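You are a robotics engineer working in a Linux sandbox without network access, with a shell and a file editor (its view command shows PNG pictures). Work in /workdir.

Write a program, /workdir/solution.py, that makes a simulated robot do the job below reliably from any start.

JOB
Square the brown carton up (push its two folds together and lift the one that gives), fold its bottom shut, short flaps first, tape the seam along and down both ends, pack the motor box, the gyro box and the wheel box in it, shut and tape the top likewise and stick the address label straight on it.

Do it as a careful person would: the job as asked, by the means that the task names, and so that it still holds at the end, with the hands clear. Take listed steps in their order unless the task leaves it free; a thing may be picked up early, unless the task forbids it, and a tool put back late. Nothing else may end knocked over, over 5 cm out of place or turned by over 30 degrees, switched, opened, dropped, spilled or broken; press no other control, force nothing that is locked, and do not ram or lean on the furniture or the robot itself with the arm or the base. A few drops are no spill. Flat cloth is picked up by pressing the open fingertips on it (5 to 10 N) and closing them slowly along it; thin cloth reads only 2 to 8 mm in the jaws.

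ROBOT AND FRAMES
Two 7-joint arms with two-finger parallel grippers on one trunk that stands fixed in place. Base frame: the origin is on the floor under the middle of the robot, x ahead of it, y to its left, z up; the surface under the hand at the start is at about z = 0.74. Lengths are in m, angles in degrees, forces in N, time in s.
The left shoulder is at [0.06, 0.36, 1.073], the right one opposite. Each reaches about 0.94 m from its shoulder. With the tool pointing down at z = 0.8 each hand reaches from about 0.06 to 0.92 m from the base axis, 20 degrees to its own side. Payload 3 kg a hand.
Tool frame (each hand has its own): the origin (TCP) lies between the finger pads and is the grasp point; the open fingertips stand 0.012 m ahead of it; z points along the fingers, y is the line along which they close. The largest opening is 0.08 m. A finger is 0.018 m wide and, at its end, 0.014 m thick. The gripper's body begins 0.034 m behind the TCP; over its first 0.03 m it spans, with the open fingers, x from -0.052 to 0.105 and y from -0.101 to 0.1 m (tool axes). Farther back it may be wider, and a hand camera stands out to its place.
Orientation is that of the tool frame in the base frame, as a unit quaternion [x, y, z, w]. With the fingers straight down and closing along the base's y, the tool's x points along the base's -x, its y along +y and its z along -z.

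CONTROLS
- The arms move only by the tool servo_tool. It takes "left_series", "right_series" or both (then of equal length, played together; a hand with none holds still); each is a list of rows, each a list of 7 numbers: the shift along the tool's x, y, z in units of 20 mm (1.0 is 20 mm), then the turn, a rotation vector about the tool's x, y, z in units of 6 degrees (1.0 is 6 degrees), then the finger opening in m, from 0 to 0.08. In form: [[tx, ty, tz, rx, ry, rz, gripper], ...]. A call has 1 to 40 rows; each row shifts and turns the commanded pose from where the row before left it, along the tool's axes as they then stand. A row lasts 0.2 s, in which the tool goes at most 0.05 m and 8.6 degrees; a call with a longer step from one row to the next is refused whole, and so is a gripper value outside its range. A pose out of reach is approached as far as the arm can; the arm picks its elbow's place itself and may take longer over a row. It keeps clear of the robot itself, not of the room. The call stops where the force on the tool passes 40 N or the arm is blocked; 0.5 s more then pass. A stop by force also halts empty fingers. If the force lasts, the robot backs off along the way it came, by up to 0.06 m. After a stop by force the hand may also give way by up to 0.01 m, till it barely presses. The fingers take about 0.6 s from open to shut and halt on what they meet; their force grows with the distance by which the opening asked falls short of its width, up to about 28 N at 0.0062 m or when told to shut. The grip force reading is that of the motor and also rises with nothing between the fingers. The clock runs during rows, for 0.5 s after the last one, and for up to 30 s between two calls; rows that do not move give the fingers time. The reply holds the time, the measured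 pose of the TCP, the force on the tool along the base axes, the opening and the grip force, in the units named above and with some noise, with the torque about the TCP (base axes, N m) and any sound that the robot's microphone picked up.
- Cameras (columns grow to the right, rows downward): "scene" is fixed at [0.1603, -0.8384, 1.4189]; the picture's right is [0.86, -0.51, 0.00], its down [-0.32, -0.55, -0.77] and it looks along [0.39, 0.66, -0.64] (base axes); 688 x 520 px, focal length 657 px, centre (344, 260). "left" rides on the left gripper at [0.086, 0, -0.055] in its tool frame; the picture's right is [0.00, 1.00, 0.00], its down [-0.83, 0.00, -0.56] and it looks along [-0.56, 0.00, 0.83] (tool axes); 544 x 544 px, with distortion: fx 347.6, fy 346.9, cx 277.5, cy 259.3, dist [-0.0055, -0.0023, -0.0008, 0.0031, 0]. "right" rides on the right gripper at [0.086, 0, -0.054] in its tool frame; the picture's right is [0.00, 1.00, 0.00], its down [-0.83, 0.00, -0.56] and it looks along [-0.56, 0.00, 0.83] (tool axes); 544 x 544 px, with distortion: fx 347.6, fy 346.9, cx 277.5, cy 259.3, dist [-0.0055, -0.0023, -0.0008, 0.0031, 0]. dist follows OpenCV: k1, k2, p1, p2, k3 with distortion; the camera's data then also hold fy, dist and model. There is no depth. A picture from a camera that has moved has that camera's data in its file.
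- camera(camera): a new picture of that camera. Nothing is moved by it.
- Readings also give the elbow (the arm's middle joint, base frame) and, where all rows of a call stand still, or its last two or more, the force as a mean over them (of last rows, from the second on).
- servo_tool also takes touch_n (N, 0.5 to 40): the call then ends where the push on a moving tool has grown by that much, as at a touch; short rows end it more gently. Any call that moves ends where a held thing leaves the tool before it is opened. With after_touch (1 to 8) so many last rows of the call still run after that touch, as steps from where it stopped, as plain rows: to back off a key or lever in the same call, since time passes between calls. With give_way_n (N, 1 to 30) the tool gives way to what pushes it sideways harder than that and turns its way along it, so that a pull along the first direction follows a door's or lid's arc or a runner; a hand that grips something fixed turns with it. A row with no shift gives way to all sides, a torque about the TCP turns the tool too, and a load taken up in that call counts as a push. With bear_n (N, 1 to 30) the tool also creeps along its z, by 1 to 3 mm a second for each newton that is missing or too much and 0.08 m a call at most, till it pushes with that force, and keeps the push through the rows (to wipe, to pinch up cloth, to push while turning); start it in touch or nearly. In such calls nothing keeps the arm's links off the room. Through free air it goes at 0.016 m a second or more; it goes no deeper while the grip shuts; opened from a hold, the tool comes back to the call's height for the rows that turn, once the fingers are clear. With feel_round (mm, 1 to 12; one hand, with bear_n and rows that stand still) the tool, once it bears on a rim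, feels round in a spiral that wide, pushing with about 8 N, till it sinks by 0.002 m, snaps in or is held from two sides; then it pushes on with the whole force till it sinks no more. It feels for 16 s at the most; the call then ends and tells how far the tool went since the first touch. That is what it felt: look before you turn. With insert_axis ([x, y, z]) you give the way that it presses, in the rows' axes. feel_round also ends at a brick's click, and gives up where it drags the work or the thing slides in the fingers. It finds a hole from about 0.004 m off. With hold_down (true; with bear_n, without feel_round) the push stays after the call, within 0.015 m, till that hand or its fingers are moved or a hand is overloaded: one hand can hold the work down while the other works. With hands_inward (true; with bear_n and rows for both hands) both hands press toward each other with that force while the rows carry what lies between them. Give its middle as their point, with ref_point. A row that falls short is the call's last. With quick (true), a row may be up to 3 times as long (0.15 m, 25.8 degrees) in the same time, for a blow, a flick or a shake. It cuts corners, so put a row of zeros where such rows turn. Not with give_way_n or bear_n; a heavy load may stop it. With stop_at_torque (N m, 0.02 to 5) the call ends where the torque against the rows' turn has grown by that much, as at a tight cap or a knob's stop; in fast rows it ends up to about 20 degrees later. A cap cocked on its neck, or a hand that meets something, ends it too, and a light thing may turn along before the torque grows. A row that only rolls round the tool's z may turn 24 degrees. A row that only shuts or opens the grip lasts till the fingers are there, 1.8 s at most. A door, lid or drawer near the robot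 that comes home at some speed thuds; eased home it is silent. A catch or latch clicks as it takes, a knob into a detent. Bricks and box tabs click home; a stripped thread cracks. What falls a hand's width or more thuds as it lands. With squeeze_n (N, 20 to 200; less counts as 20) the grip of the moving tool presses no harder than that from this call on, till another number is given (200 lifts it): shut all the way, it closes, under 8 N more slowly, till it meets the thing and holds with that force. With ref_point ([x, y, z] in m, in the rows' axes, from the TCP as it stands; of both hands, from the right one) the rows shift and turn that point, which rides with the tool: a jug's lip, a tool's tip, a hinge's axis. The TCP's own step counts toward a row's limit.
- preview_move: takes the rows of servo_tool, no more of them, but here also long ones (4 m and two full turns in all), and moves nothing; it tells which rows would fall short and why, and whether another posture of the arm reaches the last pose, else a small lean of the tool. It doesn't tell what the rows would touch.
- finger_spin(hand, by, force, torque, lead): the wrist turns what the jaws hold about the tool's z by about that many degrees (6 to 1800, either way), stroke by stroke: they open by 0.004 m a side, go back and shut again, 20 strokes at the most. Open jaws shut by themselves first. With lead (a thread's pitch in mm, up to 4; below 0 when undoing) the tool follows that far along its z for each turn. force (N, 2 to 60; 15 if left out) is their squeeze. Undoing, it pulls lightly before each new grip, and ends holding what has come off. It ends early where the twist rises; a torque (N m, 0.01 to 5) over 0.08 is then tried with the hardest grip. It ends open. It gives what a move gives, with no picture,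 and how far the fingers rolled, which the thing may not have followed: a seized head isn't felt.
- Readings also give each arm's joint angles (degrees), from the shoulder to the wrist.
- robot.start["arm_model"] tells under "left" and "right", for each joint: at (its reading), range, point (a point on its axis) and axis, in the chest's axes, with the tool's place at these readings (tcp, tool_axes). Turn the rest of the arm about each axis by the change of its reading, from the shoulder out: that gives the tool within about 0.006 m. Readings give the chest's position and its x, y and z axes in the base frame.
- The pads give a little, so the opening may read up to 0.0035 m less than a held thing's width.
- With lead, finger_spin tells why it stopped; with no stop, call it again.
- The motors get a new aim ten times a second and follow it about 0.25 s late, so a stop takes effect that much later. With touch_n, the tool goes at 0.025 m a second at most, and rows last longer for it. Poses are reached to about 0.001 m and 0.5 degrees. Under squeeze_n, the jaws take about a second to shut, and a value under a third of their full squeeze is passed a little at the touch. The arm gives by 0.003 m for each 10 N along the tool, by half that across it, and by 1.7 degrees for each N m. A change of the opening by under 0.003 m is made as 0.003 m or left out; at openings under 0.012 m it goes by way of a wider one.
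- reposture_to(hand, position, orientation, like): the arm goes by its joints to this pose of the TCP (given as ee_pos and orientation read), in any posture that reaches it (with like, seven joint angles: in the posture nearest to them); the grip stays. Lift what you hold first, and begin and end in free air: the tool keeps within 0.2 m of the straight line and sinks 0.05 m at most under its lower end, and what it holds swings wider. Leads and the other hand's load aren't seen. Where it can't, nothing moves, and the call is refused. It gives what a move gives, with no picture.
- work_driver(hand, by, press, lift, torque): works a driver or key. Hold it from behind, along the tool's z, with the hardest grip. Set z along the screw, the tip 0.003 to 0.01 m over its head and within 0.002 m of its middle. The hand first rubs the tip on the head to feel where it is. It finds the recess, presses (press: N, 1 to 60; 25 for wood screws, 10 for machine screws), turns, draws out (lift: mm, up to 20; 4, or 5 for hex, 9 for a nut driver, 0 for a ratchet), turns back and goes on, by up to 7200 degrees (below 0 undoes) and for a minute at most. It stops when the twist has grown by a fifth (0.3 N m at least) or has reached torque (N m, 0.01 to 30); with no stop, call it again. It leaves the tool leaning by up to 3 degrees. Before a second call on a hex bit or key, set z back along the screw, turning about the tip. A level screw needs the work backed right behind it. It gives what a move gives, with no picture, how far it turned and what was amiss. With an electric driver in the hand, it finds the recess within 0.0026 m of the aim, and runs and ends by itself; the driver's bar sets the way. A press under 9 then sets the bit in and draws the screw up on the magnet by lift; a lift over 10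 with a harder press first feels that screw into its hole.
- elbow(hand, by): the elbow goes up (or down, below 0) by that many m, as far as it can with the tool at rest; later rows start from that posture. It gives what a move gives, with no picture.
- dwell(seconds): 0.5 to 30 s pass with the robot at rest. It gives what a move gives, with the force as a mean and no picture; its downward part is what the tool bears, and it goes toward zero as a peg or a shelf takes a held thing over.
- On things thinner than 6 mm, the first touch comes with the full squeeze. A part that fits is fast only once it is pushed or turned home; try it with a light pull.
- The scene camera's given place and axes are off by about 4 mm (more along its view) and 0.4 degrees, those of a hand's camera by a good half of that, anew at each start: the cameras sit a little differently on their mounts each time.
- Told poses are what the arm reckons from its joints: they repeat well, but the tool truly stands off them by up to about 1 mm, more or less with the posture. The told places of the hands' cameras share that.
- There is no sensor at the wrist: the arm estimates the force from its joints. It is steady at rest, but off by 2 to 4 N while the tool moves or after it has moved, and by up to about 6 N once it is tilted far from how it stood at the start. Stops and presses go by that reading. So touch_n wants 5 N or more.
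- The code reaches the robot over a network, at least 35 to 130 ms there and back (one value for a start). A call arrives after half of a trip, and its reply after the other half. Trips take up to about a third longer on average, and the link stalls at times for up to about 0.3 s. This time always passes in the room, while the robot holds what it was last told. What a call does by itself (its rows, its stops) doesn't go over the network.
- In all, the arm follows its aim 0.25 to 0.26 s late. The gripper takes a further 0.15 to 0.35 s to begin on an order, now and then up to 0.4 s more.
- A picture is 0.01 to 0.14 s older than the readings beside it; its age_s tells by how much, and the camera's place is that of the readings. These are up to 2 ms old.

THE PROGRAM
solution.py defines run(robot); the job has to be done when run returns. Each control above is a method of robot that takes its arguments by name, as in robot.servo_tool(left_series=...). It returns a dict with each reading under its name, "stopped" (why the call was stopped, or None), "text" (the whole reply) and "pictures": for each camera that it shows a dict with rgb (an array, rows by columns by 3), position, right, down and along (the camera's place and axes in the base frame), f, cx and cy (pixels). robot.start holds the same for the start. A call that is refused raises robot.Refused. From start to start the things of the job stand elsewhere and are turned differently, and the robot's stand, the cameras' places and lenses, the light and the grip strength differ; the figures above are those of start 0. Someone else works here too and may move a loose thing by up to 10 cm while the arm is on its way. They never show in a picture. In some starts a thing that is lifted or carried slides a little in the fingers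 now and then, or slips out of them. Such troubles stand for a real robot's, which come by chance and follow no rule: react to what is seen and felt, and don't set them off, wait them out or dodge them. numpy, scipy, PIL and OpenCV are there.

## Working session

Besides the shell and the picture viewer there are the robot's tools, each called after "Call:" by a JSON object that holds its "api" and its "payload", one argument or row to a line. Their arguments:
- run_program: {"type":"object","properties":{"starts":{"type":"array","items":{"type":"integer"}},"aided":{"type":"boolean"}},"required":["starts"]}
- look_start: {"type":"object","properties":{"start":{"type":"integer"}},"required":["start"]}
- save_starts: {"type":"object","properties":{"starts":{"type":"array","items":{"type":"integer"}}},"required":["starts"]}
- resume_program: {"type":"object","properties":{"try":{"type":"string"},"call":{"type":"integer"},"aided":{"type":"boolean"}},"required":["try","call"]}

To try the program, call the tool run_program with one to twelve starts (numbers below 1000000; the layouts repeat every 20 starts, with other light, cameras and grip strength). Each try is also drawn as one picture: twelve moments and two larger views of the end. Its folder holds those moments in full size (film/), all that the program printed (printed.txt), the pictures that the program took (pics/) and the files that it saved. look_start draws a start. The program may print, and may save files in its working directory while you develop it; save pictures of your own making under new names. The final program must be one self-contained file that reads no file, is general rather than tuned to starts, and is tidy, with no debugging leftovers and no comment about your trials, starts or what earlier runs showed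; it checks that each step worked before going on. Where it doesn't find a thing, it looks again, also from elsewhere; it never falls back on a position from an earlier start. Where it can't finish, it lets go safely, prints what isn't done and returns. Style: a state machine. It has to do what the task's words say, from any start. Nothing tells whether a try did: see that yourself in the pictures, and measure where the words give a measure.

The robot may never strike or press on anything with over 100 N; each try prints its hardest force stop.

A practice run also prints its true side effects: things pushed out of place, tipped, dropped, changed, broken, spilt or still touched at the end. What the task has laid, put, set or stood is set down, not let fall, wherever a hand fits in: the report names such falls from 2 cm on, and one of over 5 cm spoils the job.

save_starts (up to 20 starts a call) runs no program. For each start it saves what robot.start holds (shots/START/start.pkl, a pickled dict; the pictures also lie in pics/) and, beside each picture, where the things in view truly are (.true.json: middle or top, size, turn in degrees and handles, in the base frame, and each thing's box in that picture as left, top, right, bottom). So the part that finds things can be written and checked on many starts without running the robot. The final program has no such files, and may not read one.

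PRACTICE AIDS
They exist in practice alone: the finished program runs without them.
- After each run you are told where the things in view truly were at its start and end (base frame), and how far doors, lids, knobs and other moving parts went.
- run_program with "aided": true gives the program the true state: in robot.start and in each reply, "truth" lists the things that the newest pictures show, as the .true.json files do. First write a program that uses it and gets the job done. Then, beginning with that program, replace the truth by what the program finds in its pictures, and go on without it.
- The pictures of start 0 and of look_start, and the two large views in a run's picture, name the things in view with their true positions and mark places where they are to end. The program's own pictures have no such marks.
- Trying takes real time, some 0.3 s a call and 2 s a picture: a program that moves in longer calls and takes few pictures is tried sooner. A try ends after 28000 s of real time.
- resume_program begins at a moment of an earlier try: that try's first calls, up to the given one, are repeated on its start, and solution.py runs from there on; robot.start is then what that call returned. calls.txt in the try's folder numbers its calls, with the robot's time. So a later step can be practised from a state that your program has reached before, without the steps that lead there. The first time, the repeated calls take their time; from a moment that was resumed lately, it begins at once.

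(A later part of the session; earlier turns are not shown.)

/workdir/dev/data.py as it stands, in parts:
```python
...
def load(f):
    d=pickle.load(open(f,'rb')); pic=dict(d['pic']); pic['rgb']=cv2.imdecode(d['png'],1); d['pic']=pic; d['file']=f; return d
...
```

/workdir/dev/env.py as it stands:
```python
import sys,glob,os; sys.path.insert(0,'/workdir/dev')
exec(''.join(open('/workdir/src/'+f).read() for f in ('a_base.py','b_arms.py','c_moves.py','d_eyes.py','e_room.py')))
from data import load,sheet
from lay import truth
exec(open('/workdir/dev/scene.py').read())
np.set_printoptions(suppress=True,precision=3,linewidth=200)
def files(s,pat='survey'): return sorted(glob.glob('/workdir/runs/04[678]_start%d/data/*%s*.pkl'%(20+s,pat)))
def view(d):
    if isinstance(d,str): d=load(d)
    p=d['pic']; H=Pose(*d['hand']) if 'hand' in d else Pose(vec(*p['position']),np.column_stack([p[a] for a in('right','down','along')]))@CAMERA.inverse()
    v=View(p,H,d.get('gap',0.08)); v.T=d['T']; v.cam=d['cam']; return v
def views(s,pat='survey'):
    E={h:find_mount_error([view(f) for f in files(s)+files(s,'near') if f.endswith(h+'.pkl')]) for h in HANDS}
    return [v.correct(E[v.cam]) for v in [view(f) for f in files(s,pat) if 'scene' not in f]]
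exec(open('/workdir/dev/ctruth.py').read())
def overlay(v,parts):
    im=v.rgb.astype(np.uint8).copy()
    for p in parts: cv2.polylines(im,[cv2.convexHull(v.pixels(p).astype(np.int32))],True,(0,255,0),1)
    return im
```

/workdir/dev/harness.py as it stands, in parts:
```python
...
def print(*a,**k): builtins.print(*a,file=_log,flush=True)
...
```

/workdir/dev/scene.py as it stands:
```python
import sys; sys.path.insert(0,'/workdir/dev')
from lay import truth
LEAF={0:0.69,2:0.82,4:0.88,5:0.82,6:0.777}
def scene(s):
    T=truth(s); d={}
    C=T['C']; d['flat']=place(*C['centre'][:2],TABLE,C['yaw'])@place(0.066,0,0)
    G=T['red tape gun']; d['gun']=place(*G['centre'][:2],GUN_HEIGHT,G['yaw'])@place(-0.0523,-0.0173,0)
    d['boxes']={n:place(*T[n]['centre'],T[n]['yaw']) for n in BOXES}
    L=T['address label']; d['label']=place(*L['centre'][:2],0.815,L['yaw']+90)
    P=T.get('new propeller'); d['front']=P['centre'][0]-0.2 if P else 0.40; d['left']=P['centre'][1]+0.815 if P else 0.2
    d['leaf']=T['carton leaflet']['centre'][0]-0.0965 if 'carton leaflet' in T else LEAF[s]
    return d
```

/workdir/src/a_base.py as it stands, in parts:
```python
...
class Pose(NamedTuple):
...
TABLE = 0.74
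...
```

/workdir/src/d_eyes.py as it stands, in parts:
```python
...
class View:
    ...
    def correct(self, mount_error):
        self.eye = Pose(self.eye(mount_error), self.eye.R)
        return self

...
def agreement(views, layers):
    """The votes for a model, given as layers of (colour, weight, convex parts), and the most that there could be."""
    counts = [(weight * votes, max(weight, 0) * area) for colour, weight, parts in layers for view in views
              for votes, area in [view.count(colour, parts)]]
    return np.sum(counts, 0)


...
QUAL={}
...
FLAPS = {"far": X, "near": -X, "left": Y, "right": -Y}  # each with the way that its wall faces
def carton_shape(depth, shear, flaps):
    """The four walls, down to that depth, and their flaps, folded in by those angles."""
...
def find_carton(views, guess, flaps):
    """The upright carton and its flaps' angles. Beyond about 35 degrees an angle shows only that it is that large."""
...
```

Call:
{"api": "run_program", "payload": {
  "starts": [20,21,22,23,24,29],
  "aided": true
}}

```text
start 20: the program ran to its end; ended at 217 s after 99 calls; force stops 0; side effects: none; picture: runs/056_start20/film.png
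truly, at the start (base frame, m): brown carton middle [0.479, -0.247, 0.742], turned -110.0 degrees; motor box middle [0.318, -0.075, 0.758], turned 129.0 degrees; brown carton inside top [0.443, -0.234, 0.811], turned -110.0 degrees; gyro box middle [0.344, 0.023, 0.753], turned 149.0 degrees; wheel box middle [0.497, -0.043, 0.755], turned 80.0 degrees; address label middle [0.575, -0.051, 0.815], turned -88.0 degrees; label feeder middle [0.613, -0.049, 0.777], turned -88.0 degrees; brown carton back wall middle [0.433, -0.374, 0.75], turned to 178.0 degrees (shut 90.0, open 0.0); brown carton back top flap middle [0.507, -0.401, 0.75], turned to 0.0 degrees (shut 90.0, open 0.0); brown carton right wall middle [0.423, -0.4, 0.744], turned to 2.0 degrees (shut 90.0, open 0.0); brown carton right top flap middle [0.494, -0.426, 0.744], turned to -0.0 degrees (shut 90.0, open 0.0); red tape gun middle [0.544, -0.534, 0.769], turned -4.0 degrees; brown carton back bottom flap middle [0.358, -0.347, 0.75], turned to 0.0 degrees (shut 90.0, open 0.0); brown carton right bottom flap middle [0.352, -0.374, 0.744], turned to -0.0 degrees (shut 90.0, open 0.0); brown carton left bottom flap middle [0.418, -0.195, 0.748], turned to 0.0 degrees (shut 90.0, open 0.0); brown carton left wall middle [0.488, -0.221, 0.748], turned to 2.0 degrees (shut 90.0, open 0.0)
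truly, at the end (base frame, m): brown carton middle [0.481, -0.171, 0.853], turned -165.0 degrees; motor box middle [0.318, -0.074, 0.758], turned 129.0 degrees; brown carton inside top [0.499, -0.238, 0.892], turned -165.0 degrees; gyro box middle [0.344, 0.023, 0.753], turned 149.0 degrees; wheel box middle [0.479, 0.025, 0.755], turned 94.0 degrees; address label middle [0.575, -0.051, 0.815], turned -88.0 degrees; brown carton left bottom flap middle [0.587, -0.214, 0.928], turned to 0.0 degrees (shut 90.0, open 0.0); brown carton right bottom flap middle [0.4, -0.264, 0.928], turned to 0.0 degrees (shut 90.0, open 0.0); brown carton left wall middle [0.587, -0.214, 0.853], turned to 85.5 degrees (shut 90.0, open 0.0); brown carton front bottom flap middle [0.481, -0.171, 0.932], turned to 0.1 degrees (shut 90.0, open 0.0); brown carton back bottom flap middle [0.507, -0.307, 0.932], turned to -0.2 degrees (shut 90.0, open 0.0); brown carton right wall middle [0.4, -0.264, 0.853], turned to 85.5 degrees (shut 90.0, open 0.0); brown carton back wall middle [0.507, -0.307, 0.853], turned to 94.5 degrees (shut 90.0, open 0.0); brown carton left top flap middle [0.587, -0.214, 0.778], turned to 0.0 degrees (shut 90.0, open 0.0); brown carton right top flap middle [0.4, -0.264, 0.778], turned to -0.0 degrees (shut 90.0, open 0.0); label feeder middle [0.613, -0.049, 0.777], turned -88.0 degrees
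truly, parts that move: brown carton back wall turns from 90 (shut) to 0 (open) degrees: 178 at the start, 49.1 to 178 on the way, 94.5 at the end; brown carton back top flap turns from 90 (shut) to 0 (open) degrees: 0 at the start, 0 to 0 on the way, 0 at the end; brown carton right wall turns from 90 (shut) to 0 (open) degrees: 2 at the start, 2 to 130.9 on the way, 85.5 at the end; brown carton right top flap turns from 90 (shut) to 0 (open) degrees: -0 at the start, -0 to -0 on the way, -0 at the end; brown carton back bottom flap turns from 90 (shut) to 0 (open) degrees: 0 at the start, -1.6 to 0 on the way, -0.2 at the end; brown carton right bottom flap turns from 90 (shut) to 0 (open) degrees: -0 at the start, -0 to -0 on the way, 0 at the end; brown carton left bottom flap turns from 90 (shut) to 0 (open) degrees: 0 at the start, 0 to 0 on the way, 0 at the end; brown carton left wall turns from 90 (shut) to 0 (open) degrees: 2 at the start, 2 to 130.9 on the way, 85.5 at the end

start 21: the program ran to its end; ended at 237 s after 108 calls; force stops 0; side effects: none; picture: runs/056_start21/film.png
truly, at the start (base frame, m): brown carton middle [0.47, -0.267, 0.742], turned -1.0 degrees; motor box middle [0.328, -0.058, 0.758], turned 0.0 degrees; brown carton inside top [0.469, -0.306, 0.811], turned -1.0 degrees; gyro box middle [0.294, 0.057, 0.753], turned -123.0 degrees; wheel box middle [0.472, -0.012, 0.755], turned -122.0 degrees; address label middle [0.593, -0.069, 0.815], turned -91.0 degrees; brown carton left bottom flap middle [0.441, -0.342, 0.748], turned to 0.0 degrees (shut 90.0, open 0.0); brown carton left wall middle [0.442, -0.267, 0.748], turned to 2.0 degrees (shut 90.0, open 0.0); brown carton front bottom flap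 middle [0.468, -0.346, 0.742], turned to 0.0 degrees (shut 90.0, open 0.0); brown carton left top flap middle [0.443, -0.192, 0.748], turned to 0.0 degrees (shut 90.0, open 0.0); label feeder middle [0.631, -0.069, 0.777], turned -91.0 degrees; brown carton front top flap middle [0.471, -0.188, 0.742], turned to 0.0 degrees (shut 90.0, open 0.0); brown carton back bottom flap middle [0.603, -0.349, 0.75], turned to 0.0 degrees (shut 90.0, open 0.0); brown carton back wall middle [0.605, -0.27, 0.75], turned to 178.0 degrees (shut 90.0, open 0.0); brown carton right bottom flap middle [0.631, -0.345, 0.744], turned to -0.0 degrees (shut 90.0, open 0.0); red tape gun middle [0.541, -0.554, 0.769], turned 10.0 degrees
truly, at the end (base frame, m): brown carton middle [0.48, -0.181, 0.853], turned -165.0 degrees; motor box middle [0.328, -0.058, 0.758], turned 0.0 degrees; brown carton inside top [0.498, -0.248, 0.892], turned -165.0 degrees; gyro box middle [0.294, 0.057, 0.753], turned -123.0 degrees; wheel box middle [0.473, -0.004, 0.755], turned -78.0 degrees; address label middle [0.593, -0.069, 0.815], turned -91.0 degrees; brown carton left bottom flap middle [0.588, -0.224, 0.928], turned to 0.0 degrees (shut 90.0, open 0.0); brown carton right bottom flap middle [0.401, -0.274, 0.928], turned to -0.0 degrees (shut 90.0, open 0.0); brown carton left wall middle [0.588, -0.224, 0.853], turned to 86.6 degrees (shut 90.0, open 0.0); brown carton front bottom flap middle [0.48, -0.181, 0.932], turned to 0.1 degrees (shut 90.0, open 0.0); brown carton back bottom flap middle [0.509, -0.317, 0.932], turned to 0.0 degrees (shut 90.0, open 0.0); brown carton right wall middle [0.401, -0.274, 0.853], turned to 86.6 degrees (shut 90.0, open 0.0); brown carton back wall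 middle [0.509, -0.317, 0.853], turned to 93.4 degrees (shut 90.0, open 0.0); brown carton left top flap middle [0.588, -0.224, 0.778], turned to 0.0 degrees (shut 90.0, open 0.0); carton leaflet middle [0.832, -0.253, 0.873], turned -90.0 degrees; label feeder middle [0.631, -0.069, 0.777], turned -91.0 degrees
truly, parts that move: brown carton left bottom flap turns from 90 (shut) to 0 (open) degrees: 0 at the start, 0 to 0 on the way, 0 at the end; brown carton left wall turns from 90 (shut) to 0 (open) degrees: 2 at the start, 2 to 132.3 on the way, 86.6 at the end; brown carton front bottom flap turns from 90 (shut) to 0 (open) degrees: 0 at the start, 0 to 0.1 on the way, 0.1 at the end; brown carton left top flap turns from 90 (shut) to 0 (open) degrees: 0 at the start, 0 to 0 on the way, 0 at the end; brown carton front top flap turns from 90 (shut) to 0 (open) degrees: 0 at the start, 0 to 1.3 on the way, 1.3 at the end; brown carton back bottom flap turns from 90 (shut) to 0 (open) degrees: 0 at the start, -1.6 to 0.1 on the way, 0 at the end; brown carton back wall turns from 90 (shut) to 0 (open) degrees: 178 at the start, 47.7 to 178 on the way, 93.4 at the end; brown carton right bottom flap turns from 90 (shut) to 0 (open) degrees: -0 at the start, -0 to -0 on the way, -0 at the end

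start 22: the program ran to its end; ended at 217 s after 98 calls; force stops 0; side effects: none; picture: runs/056_start22/film.png
truly, at the start (base frame, m): brown carton middle [0.539, -0.096, 0.742], turned -80.0 degrees; motor box middle [0.446, 0.088, 0.758], turned 33.0 degrees; brown carton inside top [0.501, -0.103, 0.811], turned -80.0 degrees; gyro box middle [0.455, 0.21, 0.753], turned 88.0 degrees; wheel box middle [0.644, 0.141, 0.755], turned 132.0 degrees; address label middle [0.699, 0.009, 0.815], turned -102.0 degrees; brown carton back wall middle [0.563, -0.229, 0.75], turned to 178.0 degrees (shut 90.0, open 0.0); label feeder middle [0.736, 0.001, 0.777], turned -102.0 degrees; brown carton back bottom flap middle [0.486, -0.243, 0.75], turned to 0.0 degrees (shut 90.0, open 0.0); brown carton right bottom flap middle [0.494, -0.27, 0.744], turned to -0.0 degrees (shut 90.0, open 0.0); brown carton back top flap middle [0.641, -0.214, 0.75], turned to 0.0 degrees (shut 90.0, open 0.0); red tape gun middle [0.566, -0.394, 0.769], turned 18.0 degrees; brown carton front bottom flap middle [0.461, -0.11, 0.742], turned to 0.0 degrees (shut 90.0, open 0.0); brown carton left wall middle [0.534, -0.069, 0.748], turned to 2.0 degrees (shut 90.0, open 0.0); brown carton left bottom flap middle [0.46, -0.083, 0.748], turned to 0.0 degrees (shut 90.0, open 0.0); brown carton front top flap middle [0.617, -0.082, 0.742], turned to 0.0 degrees (shut 90.0, open 0.0)
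truly, at the end (base frame, m): brown carton middle [0.512, -0.031, 0.853], turned -168.0 degrees; motor box middle [0.446, 0.088, 0.758], turned 33.0 degrees; brown carton inside top [0.526, -0.099, 0.892], turned -168.0 degrees; gyro box middle [0.455, 0.21, 0.753], turned 88.0 degrees; address label middle [0.699, 0.009, 0.815], turned -102.0 degrees; brown carton back bottom flap middle [0.534, -0.169, 0.932], turned to -1.2 degrees (shut 90.0, open 0.0); brown carton front bottom flap middle [0.512, -0.031, 0.932], turned to -1.3 degrees (shut 90.0, open 0.0); brown carton right bottom flap middle [0.462, -0.114, 0.886], turned to 102.1 degrees (shut 90.0, open 0.0); brown carton left bottom flap middle [0.585, -0.085, 0.887], turned to 101.7 degrees (shut 90.0, open 0.0); brown carton back wall middle [0.534, -0.168, 0.853], turned to 92.9 degrees (shut 90.0, open 0.0); brown carton right wall middle [0.428, -0.12, 0.853], turned to 87.1 degrees (shut 90.0, open 0.0); brown carton left wall middle [0.618, -0.08, 0.853], turned to 87.1 degrees (shut 90.0, open 0.0); brown carton back top flap middle [0.534, -0.168, 0.774], turned to 0.8 degrees (shut 90.0, open 0.0); brown carton front top flap middle [0.512, -0.032, 0.774], turned to 0.6 degrees (shut 90.0, open 0.0); brown carton right top flap middle [0.428, -0.12, 0.778], turned to -0.0 degrees (shut 90.0, open 0.0); brown carton left top flap middle [0.618, -0.08, 0.778], turned to 0.0 degrees (shut 90.0, open 0.0)
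truly, parts that move: brown carton back wall turns from 90 (shut) to 0 (open) degrees: 178 at the start, 48.8 to 178 on the way, 92.9 at the end; brown carton back bottom flap turns from 90 (shut) to 0 (open) degrees: 0 at the start, -1.6 to 0.1 on the way, -1.2 at the end; brown carton right bottom flap turns from 90 (shut) to 0 (open) degrees: -0 at the start, -0 to 155.3 on the way, 102.1 at the end; brown carton back top flap turns from 90 (shut) to 0 (open) degrees: 0 at the start, 0 to 0.9 on the way, 0.8 at the end; brown carton front bottom flap turns from 90 (shut) to 0 (open) degrees: 0 at the start, -1.3 to 0.1 on the way, -1.3 at the end; brown carton left wall turns from 90 (shut) to 0 (open) degrees: 2 at the start, 2 to 131.2 on the way, 87.1 at the end; brown carton left bottom flap turns from 90 (shut) to 0 (open) degrees: 0 at the start, 0 to 159.8 on the way, 101.7 at the end; brown carton front top flap turns from 90 (shut) to 0 (open) degrees: 0 at the start, 0 to 0.9 on the way, 0.6 at the end

start 23: the program ran to its end; ended at 265 s after 116 calls; force stops 0; side effects: none; picture: runs/056_start23/film.png
truly, at the start (base frame, m): brown carton middle [0.412, -0.197, 0.742], turned -111.0 degrees; motor box middle [0.349, -0.014, 0.758], turned 5.0 degrees; brown carton inside top [0.376, -0.184, 0.811], turned -111.0 degrees; gyro box middle [0.351, 0.104, 0.753], turned -38.0 degrees; wheel box middle [0.46, 0.069, 0.755], turned 69.0 degrees; address label middle [0.558, -0.007, 0.815], turned -116.0 degrees; label feeder middle [0.592, -0.023, 0.777], turned -116.0 degrees; red tape gun middle [0.437, -0.499, 0.769], turned -7.0 degrees; brown carton back top flap middle [0.438, -0.351, 0.75], turned to 0.0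 degrees (shut 90.0, open 0.0); brown carton back wall middle [0.364, -0.323, 0.75], turned to 178.0 degrees (shut 90.0, open 0.0); new propeller middle [0.449, -0.66, 0.765], turned 0.0 degrees; brown carton left wall middle [0.422, -0.171, 0.748], turned to 2.0 degrees (shut 90.0, open 0.0); brown carton front top flap middle [0.486, -0.225, 0.742], turned to 0.0 degrees (shut 90.0, open 0.0); brown carton left bottom flap middle [0.352, -0.145, 0.748], turned to 0.0 degrees (shut 90.0, open 0.0); brown carton left top flap middle [0.492, -0.198, 0.748], turned to 0.0 degrees (shut 90.0, open 0.0); brown carton back bottom flap middle [0.29, -0.295, 0.75], turned to 0.0 degrees (shut 90.0, open 0.0)
truly, at the end (base frame, m): brown carton middle [0.498, -0.141, 0.853], turned -170.0 degrees; motor box middle [0.349, -0.014, 0.758], turned 5.0 degrees; brown carton inside top [0.51, -0.209, 0.892], turned -170.0 degrees; gyro box middle [0.351, 0.104, 0.753], turned -38.0 degrees; wheel box middle [0.46, 0.071, 0.755], turned 90.0 degrees; brown carton back bottom flap middle [0.516, -0.279, 0.932], turned to -1.1 degrees (shut 90.0, open 0.0); brown carton front bottom flap middle [0.498, -0.141, 0.932], turned to -1.2 degrees (shut 90.0, open 0.0); brown carton right bottom flap middle [0.445, -0.223, 0.886], turned to 102.9 degrees (shut 90.0, open 0.0); brown carton left bottom flap middle [0.569, -0.197, 0.886], turned to 102.5 degrees (shut 90.0, open 0.0); brown carton back wall middle [0.516, -0.279, 0.853], turned to 92.9 degrees (shut 90.0, open 0.0); brown carton right wall middle [0.412, -0.227, 0.853], turned to 87.1 degrees (shut 90.0, open 0.0); brown carton left wall middle [0.603, -0.193, 0.853], turned to 87.1 degrees (shut 90.0, open 0.0); label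 feeder middle [0.592, -0.023, 0.777], turned -116.0 degrees; brown carton back top flap middle [0.516, -0.278, 0.774], turned to 0.8 degrees (shut 90.0, open 0.0); brown carton front top flap middle [0.498, -0.142, 0.774], turned to 0.4 degrees (shut 90.0, open 0.0); brown carton right top flap middle [0.412, -0.227, 0.778], turned to -0.0 degrees (shut 90.0, open 0.0)
truly, parts that move: brown carton back top flap turns from 90 (shut) to 0 (open) degrees: 0 at the start, 0 to 0.9 on the way, 0.8 at the end; brown carton back wall turns from 90 (shut) to 0 (open) degrees: 178 at the start, 51.7 to 178 on the way, 92.9 at the end; brown carton left wall turns from 90 (shut) to 0 (open) degrees: 2 at the start, 2 to 128.3 on the way, 87.1 at the end; brown carton front top flap turns from 90 (shut) to 0 (open) degrees: 0 at the start, 0 to 1.1 on the way, 0.4 at the end; brown carton left bottom flap turns from 90 (shut) to 0 (open) degrees: 0 at the start, 0 to 161 on the way, 102.5 at the end; brown carton left top flap turns from 90 (shut) to 0 (open) degrees: 0 at the start, 0 to 0 on the way, 0 at the end; brown carton back bottom flap turns from 90 (shut) to 0 (open) degrees: 0 at the start, -1.5 to 0 on the way, -1.1 at the end; brown carton front bottom flap turns from 90 (shut) to 0 (open) degrees: 0 at the start, -1.2 to 0.1 on the way, -1.2 at the end

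start 24: the program ran to its end; ended at 242 s after 106 calls; force stops 0; side effects: none; picture: runs/056_start24/film.png
truly, at the start (base frame, m): brown carton middle [0.567, -0.225, 0.742], turned 3.0 degrees; motor box middle [0.533, 0.113, 0.758], turned 100.0 degrees; brown carton inside top [0.569, -0.263, 0.811], turned 3.0 degrees; gyro box middle [0.774, 0.15, 0.753], turned 80.0 degrees; wheel box middle [0.549, -0.043, 0.755], turned -82.0 degrees; address label middle [0.743, 0.023, 0.815], turned -113.0 degrees; brown carton left bottom flap middle [0.543, -0.301, 0.748], turned to 0.0 degrees (shut 90.0, open 0.0); brown carton front bottom flap middle [0.571, -0.304, 0.742], turned to 0.0 degrees (shut 90.0, open 0.0); brown carton left wall middle [0.539, -0.226, 0.748], turned to 2.0 degrees (shut 90.0, open 0.0); red tape gun middle [0.668, -0.449, 0.769], turned 16.0 degrees; brown carton back bottom flap middle [0.706, -0.297, 0.75], turned to 0.0 degrees (shut 90.0, open 0.0); brown carton back wall middle [0.702, -0.218, 0.75], turned to 178.0 degrees (shut 90.0, open 0.0); brown carton right bottom flap middle [0.733, -0.291, 0.744], turned to -0.0 degrees (shut 90.0, open 0.0); label feeder middle [0.778, 0.008, 0.777], turned -113.0 degrees; brown carton left top flap middle [0.535, -0.151, 0.748], turned to 0.0 degrees (shut 90.0, open 0.0); brown carton front top flap middle [0.563, -0.146, 0.742], turned to 0.0 degrees (shut 90.0, open 0.0)
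truly, at the end (base frame, m): brown carton middle [0.536, -0.103, 0.853], turned -173.0 degrees; brown carton inside top [0.544, -0.171, 0.892], turned -173.0 degrees; gyro box middle [0.774, 0.15, 0.753], turned 80.0 degrees; address label middle [0.743, 0.023, 0.815], turned -113.0 degrees; brown carton back bottom flap middle [0.546, -0.242, 0.932], turned to -1.3 degrees (shut 90.0, open 0.0); brown carton front bottom flap middle [0.536, -0.102, 0.932], turned to -1.3 degrees (shut 90.0, open 0.0); brown carton right bottom flap middle [0.479, -0.181, 0.889], turned to 98.2 degrees (shut 90.0, open 0.0); brown carton left bottom flap middle [0.604, -0.163, 0.886], turned to 103.2 degrees (shut 90.0, open 0.0); brown carton back wall middle [0.546, -0.241, 0.853], turned to 92.9 degrees (shut 90.0, open 0.0); brown carton right wall middle [0.445, -0.184, 0.853], turned to 87.1 degrees (shut 90.0, open 0.0); brown carton left wall middle [0.637, -0.16, 0.853], turned to 87.1 degrees (shut 90.0, open 0.0); brown carton back top flap middle [0.546, -0.24, 0.774], turned to 0.9 degrees (shut 90.0, open 0.0); brown carton front top flap middle [0.536, -0.103, 0.774], turned to 0.7 degrees (shut 90.0, open 0.0); brown carton right top flap middle [0.445, -0.183, 0.778], turned to -0.0 degrees (shut 90.0, open 0.0); brown carton left top flap middle [0.637, -0.16, 0.778], turned to -0.0 degrees (shut 90.0, open 0.0); label feeder middle [0.778, 0.008, 0.777], turned -113.0 degrees
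truly, parts that move: brown carton left bottom flap turns from 90 (shut) to 0 (open) degrees: 0 at the start, 0 to 172 on the way, 103.2 at the end; brown carton front bottom flap turns from 90 (shut) to 0 (open) degrees: 0 at the start, -1.3 to 0.1 on the way, -1.3 at the end; brown carton left wall turns from 90 (shut) to 0 (open) degrees: 2 at the start, 2 to 132.8 on the way, 87.1 at the end; brown carton back bottom flap turns from 90 (shut) to 0 (open) degrees: 0 at the start, -1.5 to 0 on the way, -1.3 at the end; brown carton back wall turns from 90 (shut) to 0 (open) degrees: 178 at the start, 47.2 to 178 on the way, 92.9 at the end; brown carton right bottom flap turns from 90 (shut) to 0 (open) degrees: -0 at the start, -0 to 152.9 on the way, 98.2 at the end; brown carton left top flap turns from 90 (shut) to 0 (open) degrees: 0 at the start, 0 to 0 on the way, -0 at the end; brown carton front top flap turns from 90 (shut) to 0 (open) degrees: 0 at the start, 0 to 1.1 on the way, 0.7 at the end

start 29: the program ran to its end; ended at 362 s after 160 calls; force stops 0; side effects: none; picture: runs/056_start29/film.png
truly, at the start (base frame, m): brown carton middle [0.391, -0.061, 0.742], turned -82.0 degrees; motor box middle [0.33, 0.179, 0.758], turned -30.0 degrees; brown carton inside top [0.353, -0.067, 0.811], turned -82.0 degrees; gyro box middle [0.378, 0.26, 0.753], turned 171.0 degrees; wheel box middle [0.455, 0.127, 0.755], turned 27.0 degrees; address label middle [0.579, 0.188, 0.815], turned -115.0 degrees; brown carton back top flap middle [0.487, -0.185, 0.75], turned to 0.0 degrees (shut 90.0, open 0.0); carton leaflet middle [0.809, -0.067, 0.873], turned -90.0 degrees; brown carton front top flap middle [0.469,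 -0.051, 0.742], turned to 0.0 degrees (shut 90.0, open 0.0); brown carton left top flap middle [0.462, -0.024, 0.748], turned to 0.0 degrees (shut 90.0, open 0.0); red tape gun middle [0.54, -0.335, 0.769], turned 1.0 degrees; brown carton back wall middle [0.409, -0.195, 0.75], turned to 178.0 degrees (shut 90.0, open 0.0); label feeder middle [0.613, 0.172, 0.777], turned -115.0 degrees; brown carton left wall middle [0.387, -0.034, 0.748], turned to 2.0 degrees (shut 90.0, open 0.0); brown carton back bottom flap middle [0.33, -0.206, 0.75], turned to 0.0 degrees (shut 90.0, open 0.0); brown carton front bottom flap middle [0.312, -0.072, 0.742], turned to 0.0 degrees (shut 90.0, open 0.0)
truly, at the end (base frame, m): brown carton middle [0.508, 0.021, 0.853], turned -162.0 degrees; motor box middle [0.33, 0.179, 0.758], turned -30.0 degrees; brown carton inside top [0.529, -0.045, 0.892], turned -162.0 degrees; gyro box middle [0.378, 0.26, 0.753], turned 171.0 degrees; wheel box middle [0.445, 0.169, 0.755], turned -11.0 degrees; address label middle [0.579, 0.188, 0.815], turned -115.0 degrees; brown carton back bottom flap middle [0.533, -0.081, 0.897], turned to 90.4 degrees (shut 90.0, open 0.0); brown carton front bottom flap middle [0.518, -0.012, 0.897], turned to 90.7 degrees (shut 90.0, open 0.0); brown carton right bottom flap middle [0.467, -0.067, 0.892], turned to 92.8 degrees (shut 90.0, open 0.0); brown carton left bottom flap middle [0.586, -0.026, 0.887], turned to 101.4 degrees (shut 90.0, open 0.0); brown carton back wall middle [0.544, -0.113, 0.853], turned to 92.9 degrees (shut 90.0, open 0.0); brown carton right wall middle [0.434, -0.076, 0.853], turned to 87.1 degrees (shut 90.0, open 0.0); brown carton left wall middle [0.618, -0.017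, 0.853], turned to 87.1 degrees (shut 90.0, open 0.0); brown carton back top flap middle [0.544, -0.113, 0.774], turned to 1.0 degrees (shut 90.0, open 0.0); brown carton right top flap middle [0.434, -0.076, 0.778], turned to 0.0 degrees (shut 90.0, open 0.0); brown carton front top flap middle [0.508, 0.02, 0.774], turned to 1.7 degrees (shut 90.0, open 0.0)
truly, parts that move: brown carton back top flap turns from 90 (shut) to 0 (open) degrees: 0 at the start, 0 to 1.7 on the way, 1 at the end; brown carton front top flap turns from 90 (shut) to 0 (open) degrees: 0 at the start, 0 to 2 on the way, 1.7 at the end; brown carton left top flap turns from 90 (shut) to 0 (open) degrees: 0 at the start, 0 to 0 on the way, 0 at the end; brown carton back wall turns from 90 (shut) to 0 (open) degrees: 178 at the start, 52.8 to 178 on the way, 92.9 at the end; brown carton left wall turns from 90 (shut) to 0 (open) degrees: 2 at the start, 2 to 127.2 on the way, 87.1 at the end; brown carton back bottom flap turns from 90 (shut) to 0 (open) degrees: 0 at the start, -1.6 to 90.6 on the way, 90.4 at the end; brown carton front bottom flap turns from 90 (shut) to 0 (open) degrees: 0 at the start, -1.2 to 90.8 on the way, 90.7 at the end; brown carton left bottom flap turns from 90 (shut) to 0 (open) degrees: 0 at the start, 0 to 164 on the way, 101.4 at the end
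```

```bash
cd /workdir; cat > dev/from.sh <<'E'
#!/bin/bash
# usage: from.sh run state [exclude]
for D in /workdir/runs/$1*; do echo "#### $(basename $D)"; sed -n "/== $2/,\$p" $D/log.txt | grep -Ev '^ +(File|\^|~|try|return|raise|self\.|state|arms\.)|^$|^FAIL' | grep -Ev "${3:-^zzz}" | sed 's/(the readings are.*//; s/approached as far as the arm can//;s/(1 is at the shoulder)//' | cut -c1-170; done
E
chmod +x dev/from.sh; dev/from.sh 056 place_tube
```

```text
#### 056_start20
== place_tube call 46 t=103
   49 tube at 0.437 -0.235 -80 err  -0.2   2.6  -0.3 shear 3.7 (3.5) q0.96
   squeeze 7.9 [-4.5  9.9  0.3] [ 1.1 -9.9  0.2]
   squeeze 7.6 [ 0.2  8.7 -0.5] [-1.8 -5.7 -0.6]
   62 tube at 0.480 -0.234 -92 err  -0.7   2.2   0.2 shear 3.4 (3.5) q0.96
== stand_up call 63 t=138
   squeeze 8.3 [ 1.2 10.1  0.1] [-0.6 -7.6 -0.4]
   squeeze 8.3 [ 1.   6.4 -0.8] [-3.3 -4.9 -2.1]
== turn_to_bench call 77 t=172
   80 carton at 0.585 -0.291 84 err  -1.1  -4.0   1.5 flaps 1 0 36 1 (0 0 0 0) sh 89.4 q0.90
== turn_to_bench call 88 t=196
   91 carton at 0.496 -0.239 16 err   2.1  -0.1   0.8 flaps -1 1 -0 -0 (0 0 0 -0) sh 85.5 q0.95
== fold_short_flaps call 92 t=203
   NOTE 96 ['left hand out of reach, : row 13 (row 13: the arm would meet the other arm; short by 0.02 m and 3.0 degrees)']
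<run_path>.Trouble: a pose was out of reach
  99 t=217  l[0.360 -0.253 1.042] F[-1 -0 1] g54.9 j4=107| r[0.634 -0.204 0.997] F[-3 3 0] g54.6 j4=96|  lw=85.5 | C [0.481, -0.171, 0.853] yaw -165.0 tilt 90
      l [ 44  18  24 107 -33  41  14] elbow [0.16 0.22 1.35]
      r [  4  24   7  96  14  80 -96] elbow [ 0.26 -0.34  1.33]
end 99 216.6
#### 056_start21
== place_tube call 56 t=117
   59 tube at 0.439 -0.232 -35 err  -0.2  -2.6  -0.3 shear 1.5 (1.8) q0.97
   squeeze 7.6 [-9.4  7.  -0.4] [ 6.6 -8.2 -1. ]
   squeeze 7.5 [-0.6 10.8 -1. ] [  0.1 -14.1  -1.1]
   71 tube at 0.467 -0.241 -99 err   0.3  -3.7  -0.6 shear 1.4 (1.8) q0.97
== stand_up call 72 t=152
   squeeze 8.0 [-0.1  9.5 -2.4] [-0.8 -9.2 -4.1]
   squeeze 8.2 [-0.2  9.3 -0.2] [ -2.2 -10.8  -3.2]
== turn_to_bench call 86 t=192
   89 carton at 0.581 -0.289 82 err  -0.5   0.9   0.0 flaps 0 1 0 -0 (0 -0 0 0) sh 89.4 q0.86
== turn_to_bench call 97 t=216
   100 carton at 0.492 -0.250 15 err  -2.6  -0.6   0.4 flaps 0 -1 -1 -0 (0 -0 0 0) sh 86.6 q0.97
== fold_short_flaps call 101 t=222
   NOTE 105 ['left hand out of reach, : row 12 (row 12: the arm would meet the other arm; short by 0.006 m and 1.0 degrees)']
<run_path>.Trouble: a pose was out of reach
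  108 t=237  l[0.362 -0.235 1.044] F[-1 1 -0] g55.1 j4=110| r[0.631 -0.216 0.997] F[0 -2 -1] g55.4 j4=97|  lw=86.6 | C [0.48, -0.181, 0.853] yaw -165.0 tilt 90
      l [ 41  15  25 110 -30  40  15] elbow [0.15 0.23 1.36]
      r [  12   23   -4   97   17   81 -100] elbow [ 0.25 -0.32  1.33]
end 108 236.6
#### 056_start22
== place_tube call 37 t=79
   40 tube at 0.474 -0.113 -102 err  -2.1   0.2  -0.2 shear 2.9 (3.3) q0.96
   squeeze 7.9 [3.4 8.7 0.6] [ 0.5 -8.9 -0.4]
   squeeze 7.7 [ 1.  11.  -1.5] [ 2.  -9.2 -0.3]
   53 tube at 0.470 -0.130 -85 err  -1.5   1.1  -0.2 shear 3.4 (3.3) q0.96
== stand_up call 54 t=115
   squeeze 8.5 [ 1.3  8.9 -3.1] [ 3.9 -6.7 -1.9]
   squeeze 8.2 [ 1.4  7.8 -2. ] [ 2.2 -5.5 -1.3]
== turn_to_bench call 67 t=147
   70 carton at 0.521 -0.119 94 err   1.0  -0.5  -0.5 flaps -1 0 -1 -1 (0 0 0 0) sh 89.3 q0.96
== turn_to_bench call 78 t=170
   81 carton at 0.523 -0.099 19 err   0.3   0.0   1.1 flaps -1 0 -4 1 (0 0 0 0) sh 85.6 q0.95
== fold_short_flaps call 82 t=177
   95 carton at 0.524 -0.098 12 err   0.9   1.1   0.3 flaps 57 20 -3 -1 (102 102 -1 -1) sh 87.1 q0.95
    expect(self.folded("far", "near"), "a short flap stayed up")
<run_path>.Trouble: a short flap stayed up
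  98 t=216  l[0.568 0.016 1.070] F[0 -1 0] g79.5 j4=107| r[0.479 -0.213 1.069] F[1 0 0] g80.0 j4=145|  lbf=101.7 lw=87.1 rbf=102.1 | C [0.512, -0.031, 0.853] yaw -168.0 t
      l [ 29  10   1 107  18  61 -89] elbow [0.18 0.29 1.37]
      r [  2 -23  13 145  24  50 -69] elbow [ 0.01 -0.34  1.39]
end 98 215.8
#### 056_start23
== place_tube call 54 t=117
   57 tube at 0.443 -0.205 -44 err  -1.7   1.7  -0.7 shear 6.2 (6.7) q0.96
   squeeze 8.2 [-6.6  9.   2.5] [ 5.4 -5.3  0.7]
   squeeze 7.3 [ 1.3 10.2 -1.2] [-1.9 -8.9  0. ]
   70 tube at 0.480 -0.218 -93 err  -0.2   0.5  -0.6 shear 7.3 (6.7) q0.96
== stand_up call 71 t=156
   squeeze 7.6 [ 1.7  9.2 -0.5] [ 2.  -7.7 -2.9]
   squeeze 7.5 [ 2.   7.6 -0.3] [-1.4 -5.9 -1.1]
== turn_to_bench call 84 t=191
   87 carton at 0.512 -0.289 82 err   0.7  -1.2   0.2 flaps 0 0 -0 -0 (0 -0 0 0) sh 89.5 q0.85
== turn_to_bench call 95 t=215
   98 carton at 0.508 -0.208 15 err   0.5   0.8   0.5 flaps 2 0 -1 0 (0 -0 0 -0) sh 83.4 q0.95
== fold_short_flaps call 99 t=221
   113 carton at 0.507 -0.209 10 err   0.7   1.4   0.4 flaps 65 7 -1 -0 (102 103 -1 -1) sh 87.1 q0.93
    expect(self.folded("far", "near"), "a short flap stayed up")
<run_path>.Trouble: a short flap stayed up
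  116 t=263  l[0.560 -0.097 1.069] F[-0 0 -1] g80.1 j4=92| r[0.456 -0.318 1.069] F[1 2 -1] g80.1 j4=150|  lbf=102.5 lw=87.1 rbf=102.9 | C [0.498, -0.141, 0.853] yaw -170.
      l [ 28  21  13  92  12  63 -80] elbow [0.22 0.26 1.34]
      r [ -4 -30   5 150  21  54 -77] elbow [-0.02 -0.35  1.39]
end 116 263.1
#### 056_start24
== place_tube call 46 t=101
   49 tube at 0.576 -0.123 -37 err   0.9  -0.3   0.1 shear 0.8 (1.2) q0.97
   squeeze 7.1 [-5.7  7.8  3.8] [ 5.9 -5.  -0.5]
   squeeze 7.7 [ 1.9  5.4 -0.2] [ 2.3 -7.3 -1.3]
   61 tube at 0.570 -0.124 -86 err   1.0  -1.0   0.0 shear 1.5 (1.2) q0.96
== stand_up call 62 t=135
   squeeze 8.4 [ 3.4  8.  -0.4] [ 4.3 -6.6  0.2]
   squeeze 8.7 [0.5 7.5 0.2] [ 4.6 -6.2 -0.4]
== turn_to_bench call 75 t=171
   78 carton at 0.531 -0.161 88 err  -0.8   0.7   0.1 flaps 0 -0 0 1 (0 0 0 0) sh 89.5 q0.95
== turn_to_bench call 86 t=194
   89 carton at 0.545 -0.171 13 err  -0.5  -1.1   0.7 flaps 1 -0 -1 -1 (0 0 0 -0) sh 87.0 q0.96
== fold_short_flaps call 90 t=201
   103 carton at 0.540 -0.173 7 err  -1.0  -0.5   0.3 flaps 66 19 -1 -1 (103 98 -1 -1) sh 87.1 q0.95
    expect(self.folded("far", "near"), "a short flap stayed up")
<run_path>.Trouble: a short flap stayed up
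  106 t=240  l[0.602 -0.062 1.068] F[2 0 0] g80.0 j4=88| r[0.488 -0.280 1.066] F[3 0 -1] g80.0 j4=146|  lbf=103.2 lw=87.1 rbf=98.2 | C [0.536, -0.103, 0.853] yaw -173.0 t
      l [ 26  24  10  88  13  67 -87] elbow [0.24 0.26 1.33]
      r [  9 -23  -2 146  16  49 -66] elbow [ 0.01 -0.37  1.4 ]
end 106 240.4
#### 056_start29
== place_tube call 47 t=102
   50 tube at 0.445 -0.057 -105 err  -1.9   1.7   0.3 shear 7.7 (8.2) q0.95
   squeeze 8.6 [ 3.7 10.3  0.9] [-3.4 -8.5  0.7]
   squeeze 8.0 [ 0.8 10.9 -1.3] [-0.6 -7.3 -1.1]
   63 tube at 0.471 -0.118 -92 err  -1.6   2.2  -0.0 shear 7.6 (8.2) q0.95
== stand_up call 64 t=139
   squeeze 8.6 [-0.3 11.4 -5.2] [-1.8 -8.8 -3. ]
   squeeze 8.7 [ 1.4  8.8 -3.9] [-1.4 -6.4 -3.1]
== turn_to_bench call 78 t=174
   81 carton at 0.554 -0.107 88 err   2.2  -3.4   0.2 flaps 0 1 1 1 (0 0 0 0) sh 89.2 q0.82
== turn_to_bench call 89 t=199
   92 carton at 0.528 -0.047 22 err   2.6   1.0   0.8 flaps 2 0 1 5 (0 0 0 0) sh 82.3 q0.94
== fold_short_flaps call 93 t=205
   106 carton at 0.529 -0.048 17 err   2.5   1.6   0.4 flaps 67 56 0 0 (105 106 -1 -1) sh 87.0 q0.96
== fold_long_flaps call 107 t=247
   117 carton at 0.528 -0.046 18 err   3.1   2.1   0.2 flaps 63 62 51 54 (98 97 52 52) sh 87.1 q0.92
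== take_gun call 118 t=274
   122 tape gun at 0.486 -0.353 -3 err   0.9  -1.1  -0.1 q0.93
   124 tape gun at 0.481 -0.351 -3 err  -3.5   0.1   0.2 q0.87
== tape call 127 t=292
   roller 132 [104.  -5.  15.] give [ 5.4 -0.4 -1.9] off [0. 0. 0.] [ 4.  2. -8.] 0.0218
   SOUND 133 ['rip']
   roller 133 [104.  60.  15.] give [-0.7  0.1  0.1] off [0. 0. 0.] [-0.  3. -7.] 0.0218
   SOUND 134 ['rip']
   roller 134 [94. 53. 15.] give [5.1 1.1 6.8] off [0. 0. 0.] [7. 2. 6.] 0.0218
   roller 135 [92. 53. 15.] give [6.5 1.1 5. ] off [0. 0. 2.] [8. 3. 5.] 0.0218
   SOUND 136 ['rip, rip']
   roller 136 [24. 53. 15.] give [-3.1  1.   6. ] off [0. 0. 2.] [0. 3. 3.] 0.0218
   SOUND 140 ['rip, rip, rip']
   roller 140 [-87.  52. -46.] give [4.6 0.6 5.5] off [0. 0. 2.] [-1.  3.  0.] 0.022
   SOUND 141 ['rip, rip']
   roller 141 [-103.   34.  -55.] give [-8.2  0.8 -7.9] off [0. 0. 2.] [-7.  3. -7.] 0.0224
   roller 142 [-103.   33.  -55.] give [-6.3  1.  -6.6] off [-1.9  0.   2. ] [-6.  2. -6.] 0.0224
   SOUND 143 ['rip']
   roller 143 [-103.   -1.  -55.] give [-5.9  1.3 -6.2] off [-1.9  0.   2. ] [-4.  3. -7.] 0.0224
   roller 144 [-103.   -5.  -47.] give [-5.1  1.2 -5. ] off [-1.9  0.   2. ] [-6.  2. -7.] 0.0224
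   SOUND 145 ['snap']
   roller 145 [-103.   -7.  -43.] give [-6.1  0.1 -4.2] off [-1.9  0.   2. ] [-6.  4. -7.] 0.0224
   roller 146 [-98. 126.   0.] give [ 1.2  0.8 -1.4] off [-1.9  0.   2. ] [-2.  3. -7.] 0.0218
== put_gun_back call 148 t=339
== check_tape call 156 t=355
   159 carton at 0.528 -0.044 18 err   2.3   0.9   0.4 flaps 90 90 90 85 (101 93 91 90) sh 87.1 q0.95
== turn_over call 160 t=362
end 160 362.2
```

```bash
cd /workdir; cat dev/data.py; cat >> dev/env.py <<'E'
def rviews(run,n):
    """views of the pictures with call numbers n"""
    out=[]
    for k in n:
        f,=glob.glob('/workdir/runs/%s/data/%03d_*.pkl'%(run,k)); d=load(f); v=view(d)
        if d.get('err') is not None: v.correct(d['err'])
        v.carton=Pose(*d['carton']) if d.get('carton') else None; out.append(v)
    return out
E
cat > tmp/f4.py <<'E'
exec(open('/workdir/dev/env.py').read())
ims=[]
for run,n,exp in (('056_start22',81,0),('056_start22',95,1),('056_start23',98,0),('056_start23',113,1),('056_start24',103,1),('056_start29',106,1),('056_start29',117,2)):
    V=rviews(run,(n-1,n)); g=V[0].carton
    fl=dict(far=60*(exp>0),near=60*(exp>0),left=50*(exp>1),right=50*(exp>1))
    P,F=find_carton(V,g,fl); sh=QUAL['shear']; print(run,n,{k:round(v) for k,v in F.items()})
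    for i,k in enumerate(FLAPS):
        r=[]
        for a in (-30,-15,0,10,20,30,45,60,90):
            an=list(fl.values()); an[i]=a
            r.append(agreement(V,[("card",1,[P(p) for p in carton_shape(P.p[2]-TABLE,sh,an)])])[0])
        print('   ',k,np.round(np.array(r)-max(r)).astype(int))
    if n in(95,113): ims+=[overlay(v,[P(p) for p in carton_shape(P.p[2]-TABLE,sh,list(F.values()))]) for v in V]
cv2.imwrite('/workdir/tmp/m.png',np.vstack([np.hstack(ims[:2]),np.hstack(ims[2:])])[...,::-1])
E
OMP_NUM_THREADS=1 python3 tmp/f4.py
```

```text
import pickle,cv2,numpy as np
def load(f):
    d=pickle.load(open(f,'rb')); pic=dict(d['pic']); pic['rgb']=cv2.imdecode(d['png'],1); d['pic']=pic; d['file']=f; return d
def sheet(ims,cols,scale=1.0,out='/workdir/tmp/m.png',names=None):
    ims=[cv2.resize(np.ascontiguousarray(i[...,::-1]) if i.ndim==3 else cv2.cvtColor(i,cv2.COLOR_GRAY2BGR),None,fx=scale,fy=scale,interpolation=cv2.INTER_AREA if scale<1 else cv2.INTER_CUBIC) for i in ims]
    h=max(i.shape[0] for i in ims); w=max(i.shape[1] for i in ims); cols=min(cols,len(ims)); g=np.zeros((-(-len(ims)//cols)*h,cols*w,3),np.uint8)
    for k,i in enumerate(ims):
        if names: cv2.putText(i,str(names[k]),(4,14),0,0.45,(0,255,255),1)
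        g[k//cols*h:k//cols*h+i.shape[0],k%cols*w:k%cols*w+i.shape[1]]=i
    cv2.imwrite(out,g)
056_start22 81 {'far': 0, 'near': 0, 'left': -4, 'right': 0}
    far [-9110 -2786     0 -1214 -2404 -3599 -5194 -5492 -5485]
    near [-7466 -2042     0 -1386 -2707 -3948 -5721 -5896 -5888]
    left [ -6624  -2699      0  -1943  -3974  -6329 -10070 -11226 -11212]
    right [ -6992  -3578      0  -1639  -3820  -6349 -10320 -11628 -11631]
056_start22 95 {'far': 62, 'near': 18, 'left': -4, 'right': 0}
    far [-14436  -9462  -5172  -4049  -2796  -1576    -13    -10      0]
    near [-10835  -5484  -1275   -352      0   -291   -800   -792   -789]
    left [ -5629  -1785      0  -2243  -4704  -7215 -10676 -12064 -12448]
    right [ -6063  -2562      0  -2367  -5019  -7760 -11561 -12601 -12648]
056_start23 98 {'far': 0, 'near': 0, 'left': -1, 'right': 1}
    far [-9825 -3973     0  -963 -2083 -3265 -4894 -5174 -5168]
    near [-7309 -1796     0 -1120 -2329 -3448 -4562 -4583 -4576]
    left [ -6954  -2698      0  -1767  -3792  -6111  -9830 -11175 -11141]
    right [ -6421  -3010      0  -1415  -3485  -5889  -9796 -11114 -11100]
056_start23 113 {'far': 63, 'near': 9, 'left': -1, 'right': -1}
    far [-11942  -7372  -5041  -4251  -3211  -1832   -107     -2      0]
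    near [-9439 -3665  -326     0   -35  -329  -299  -205  -199]
    left [ -5922  -2552      0  -2471  -5197  -7804 -11370 -12541 -12669]
    right [ -6235  -2634      0  -2469  -4843  -7684 -11450 -12259 -12082]
056_start24 103 {'far': 57, 'near': 18, 'left': 0, 'right': -2}
    far [-11743  -7645  -5908  -4419  -3088  -1714    -11     -5      0]
    near [-10160  -4600   -738   -195      0   -198   -959  -1036  -1031]
    left [ -6048  -2738      0  -2173  -4967  -7624 -11177 -12407 -12506]
    right [ -5468  -1767      0  -2476  -5080  -7815 -11726 -12664 -12716]
056_start29 106 {'far': 58, 'near': 67, 'left': 0, 'right': 0}
    far [-13792  -8594  -5377  -4547  -3257  -1944   -139     -5      0]
    near [-12062  -6452  -3602  -2725  -2244  -1799    -91     -8      0]
    left [ -6362  -2801      0  -2471  -5336  -8073 -11734 -12887 -12491]
    right [ -5716  -2588      0  -1920  -4946  -7741 -11127 -11940 -11525]
056_start29 117 {'far': 50, 'near': 67, 'left': 51, 'right': 54}
    far [-11137  -5981  -4298  -3297  -2142  -1346   -497   -252      0]
    near [-11206  -5798  -4038  -3311  -2761  -2232  -1052   -665      0]
    left [-14643 -12652 -11101  -9479  -7275  -4662   -534      0  -1051]
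    right [-11147  -9169  -7486  -5898  -4536  -2851   -462      0  -1051]
```

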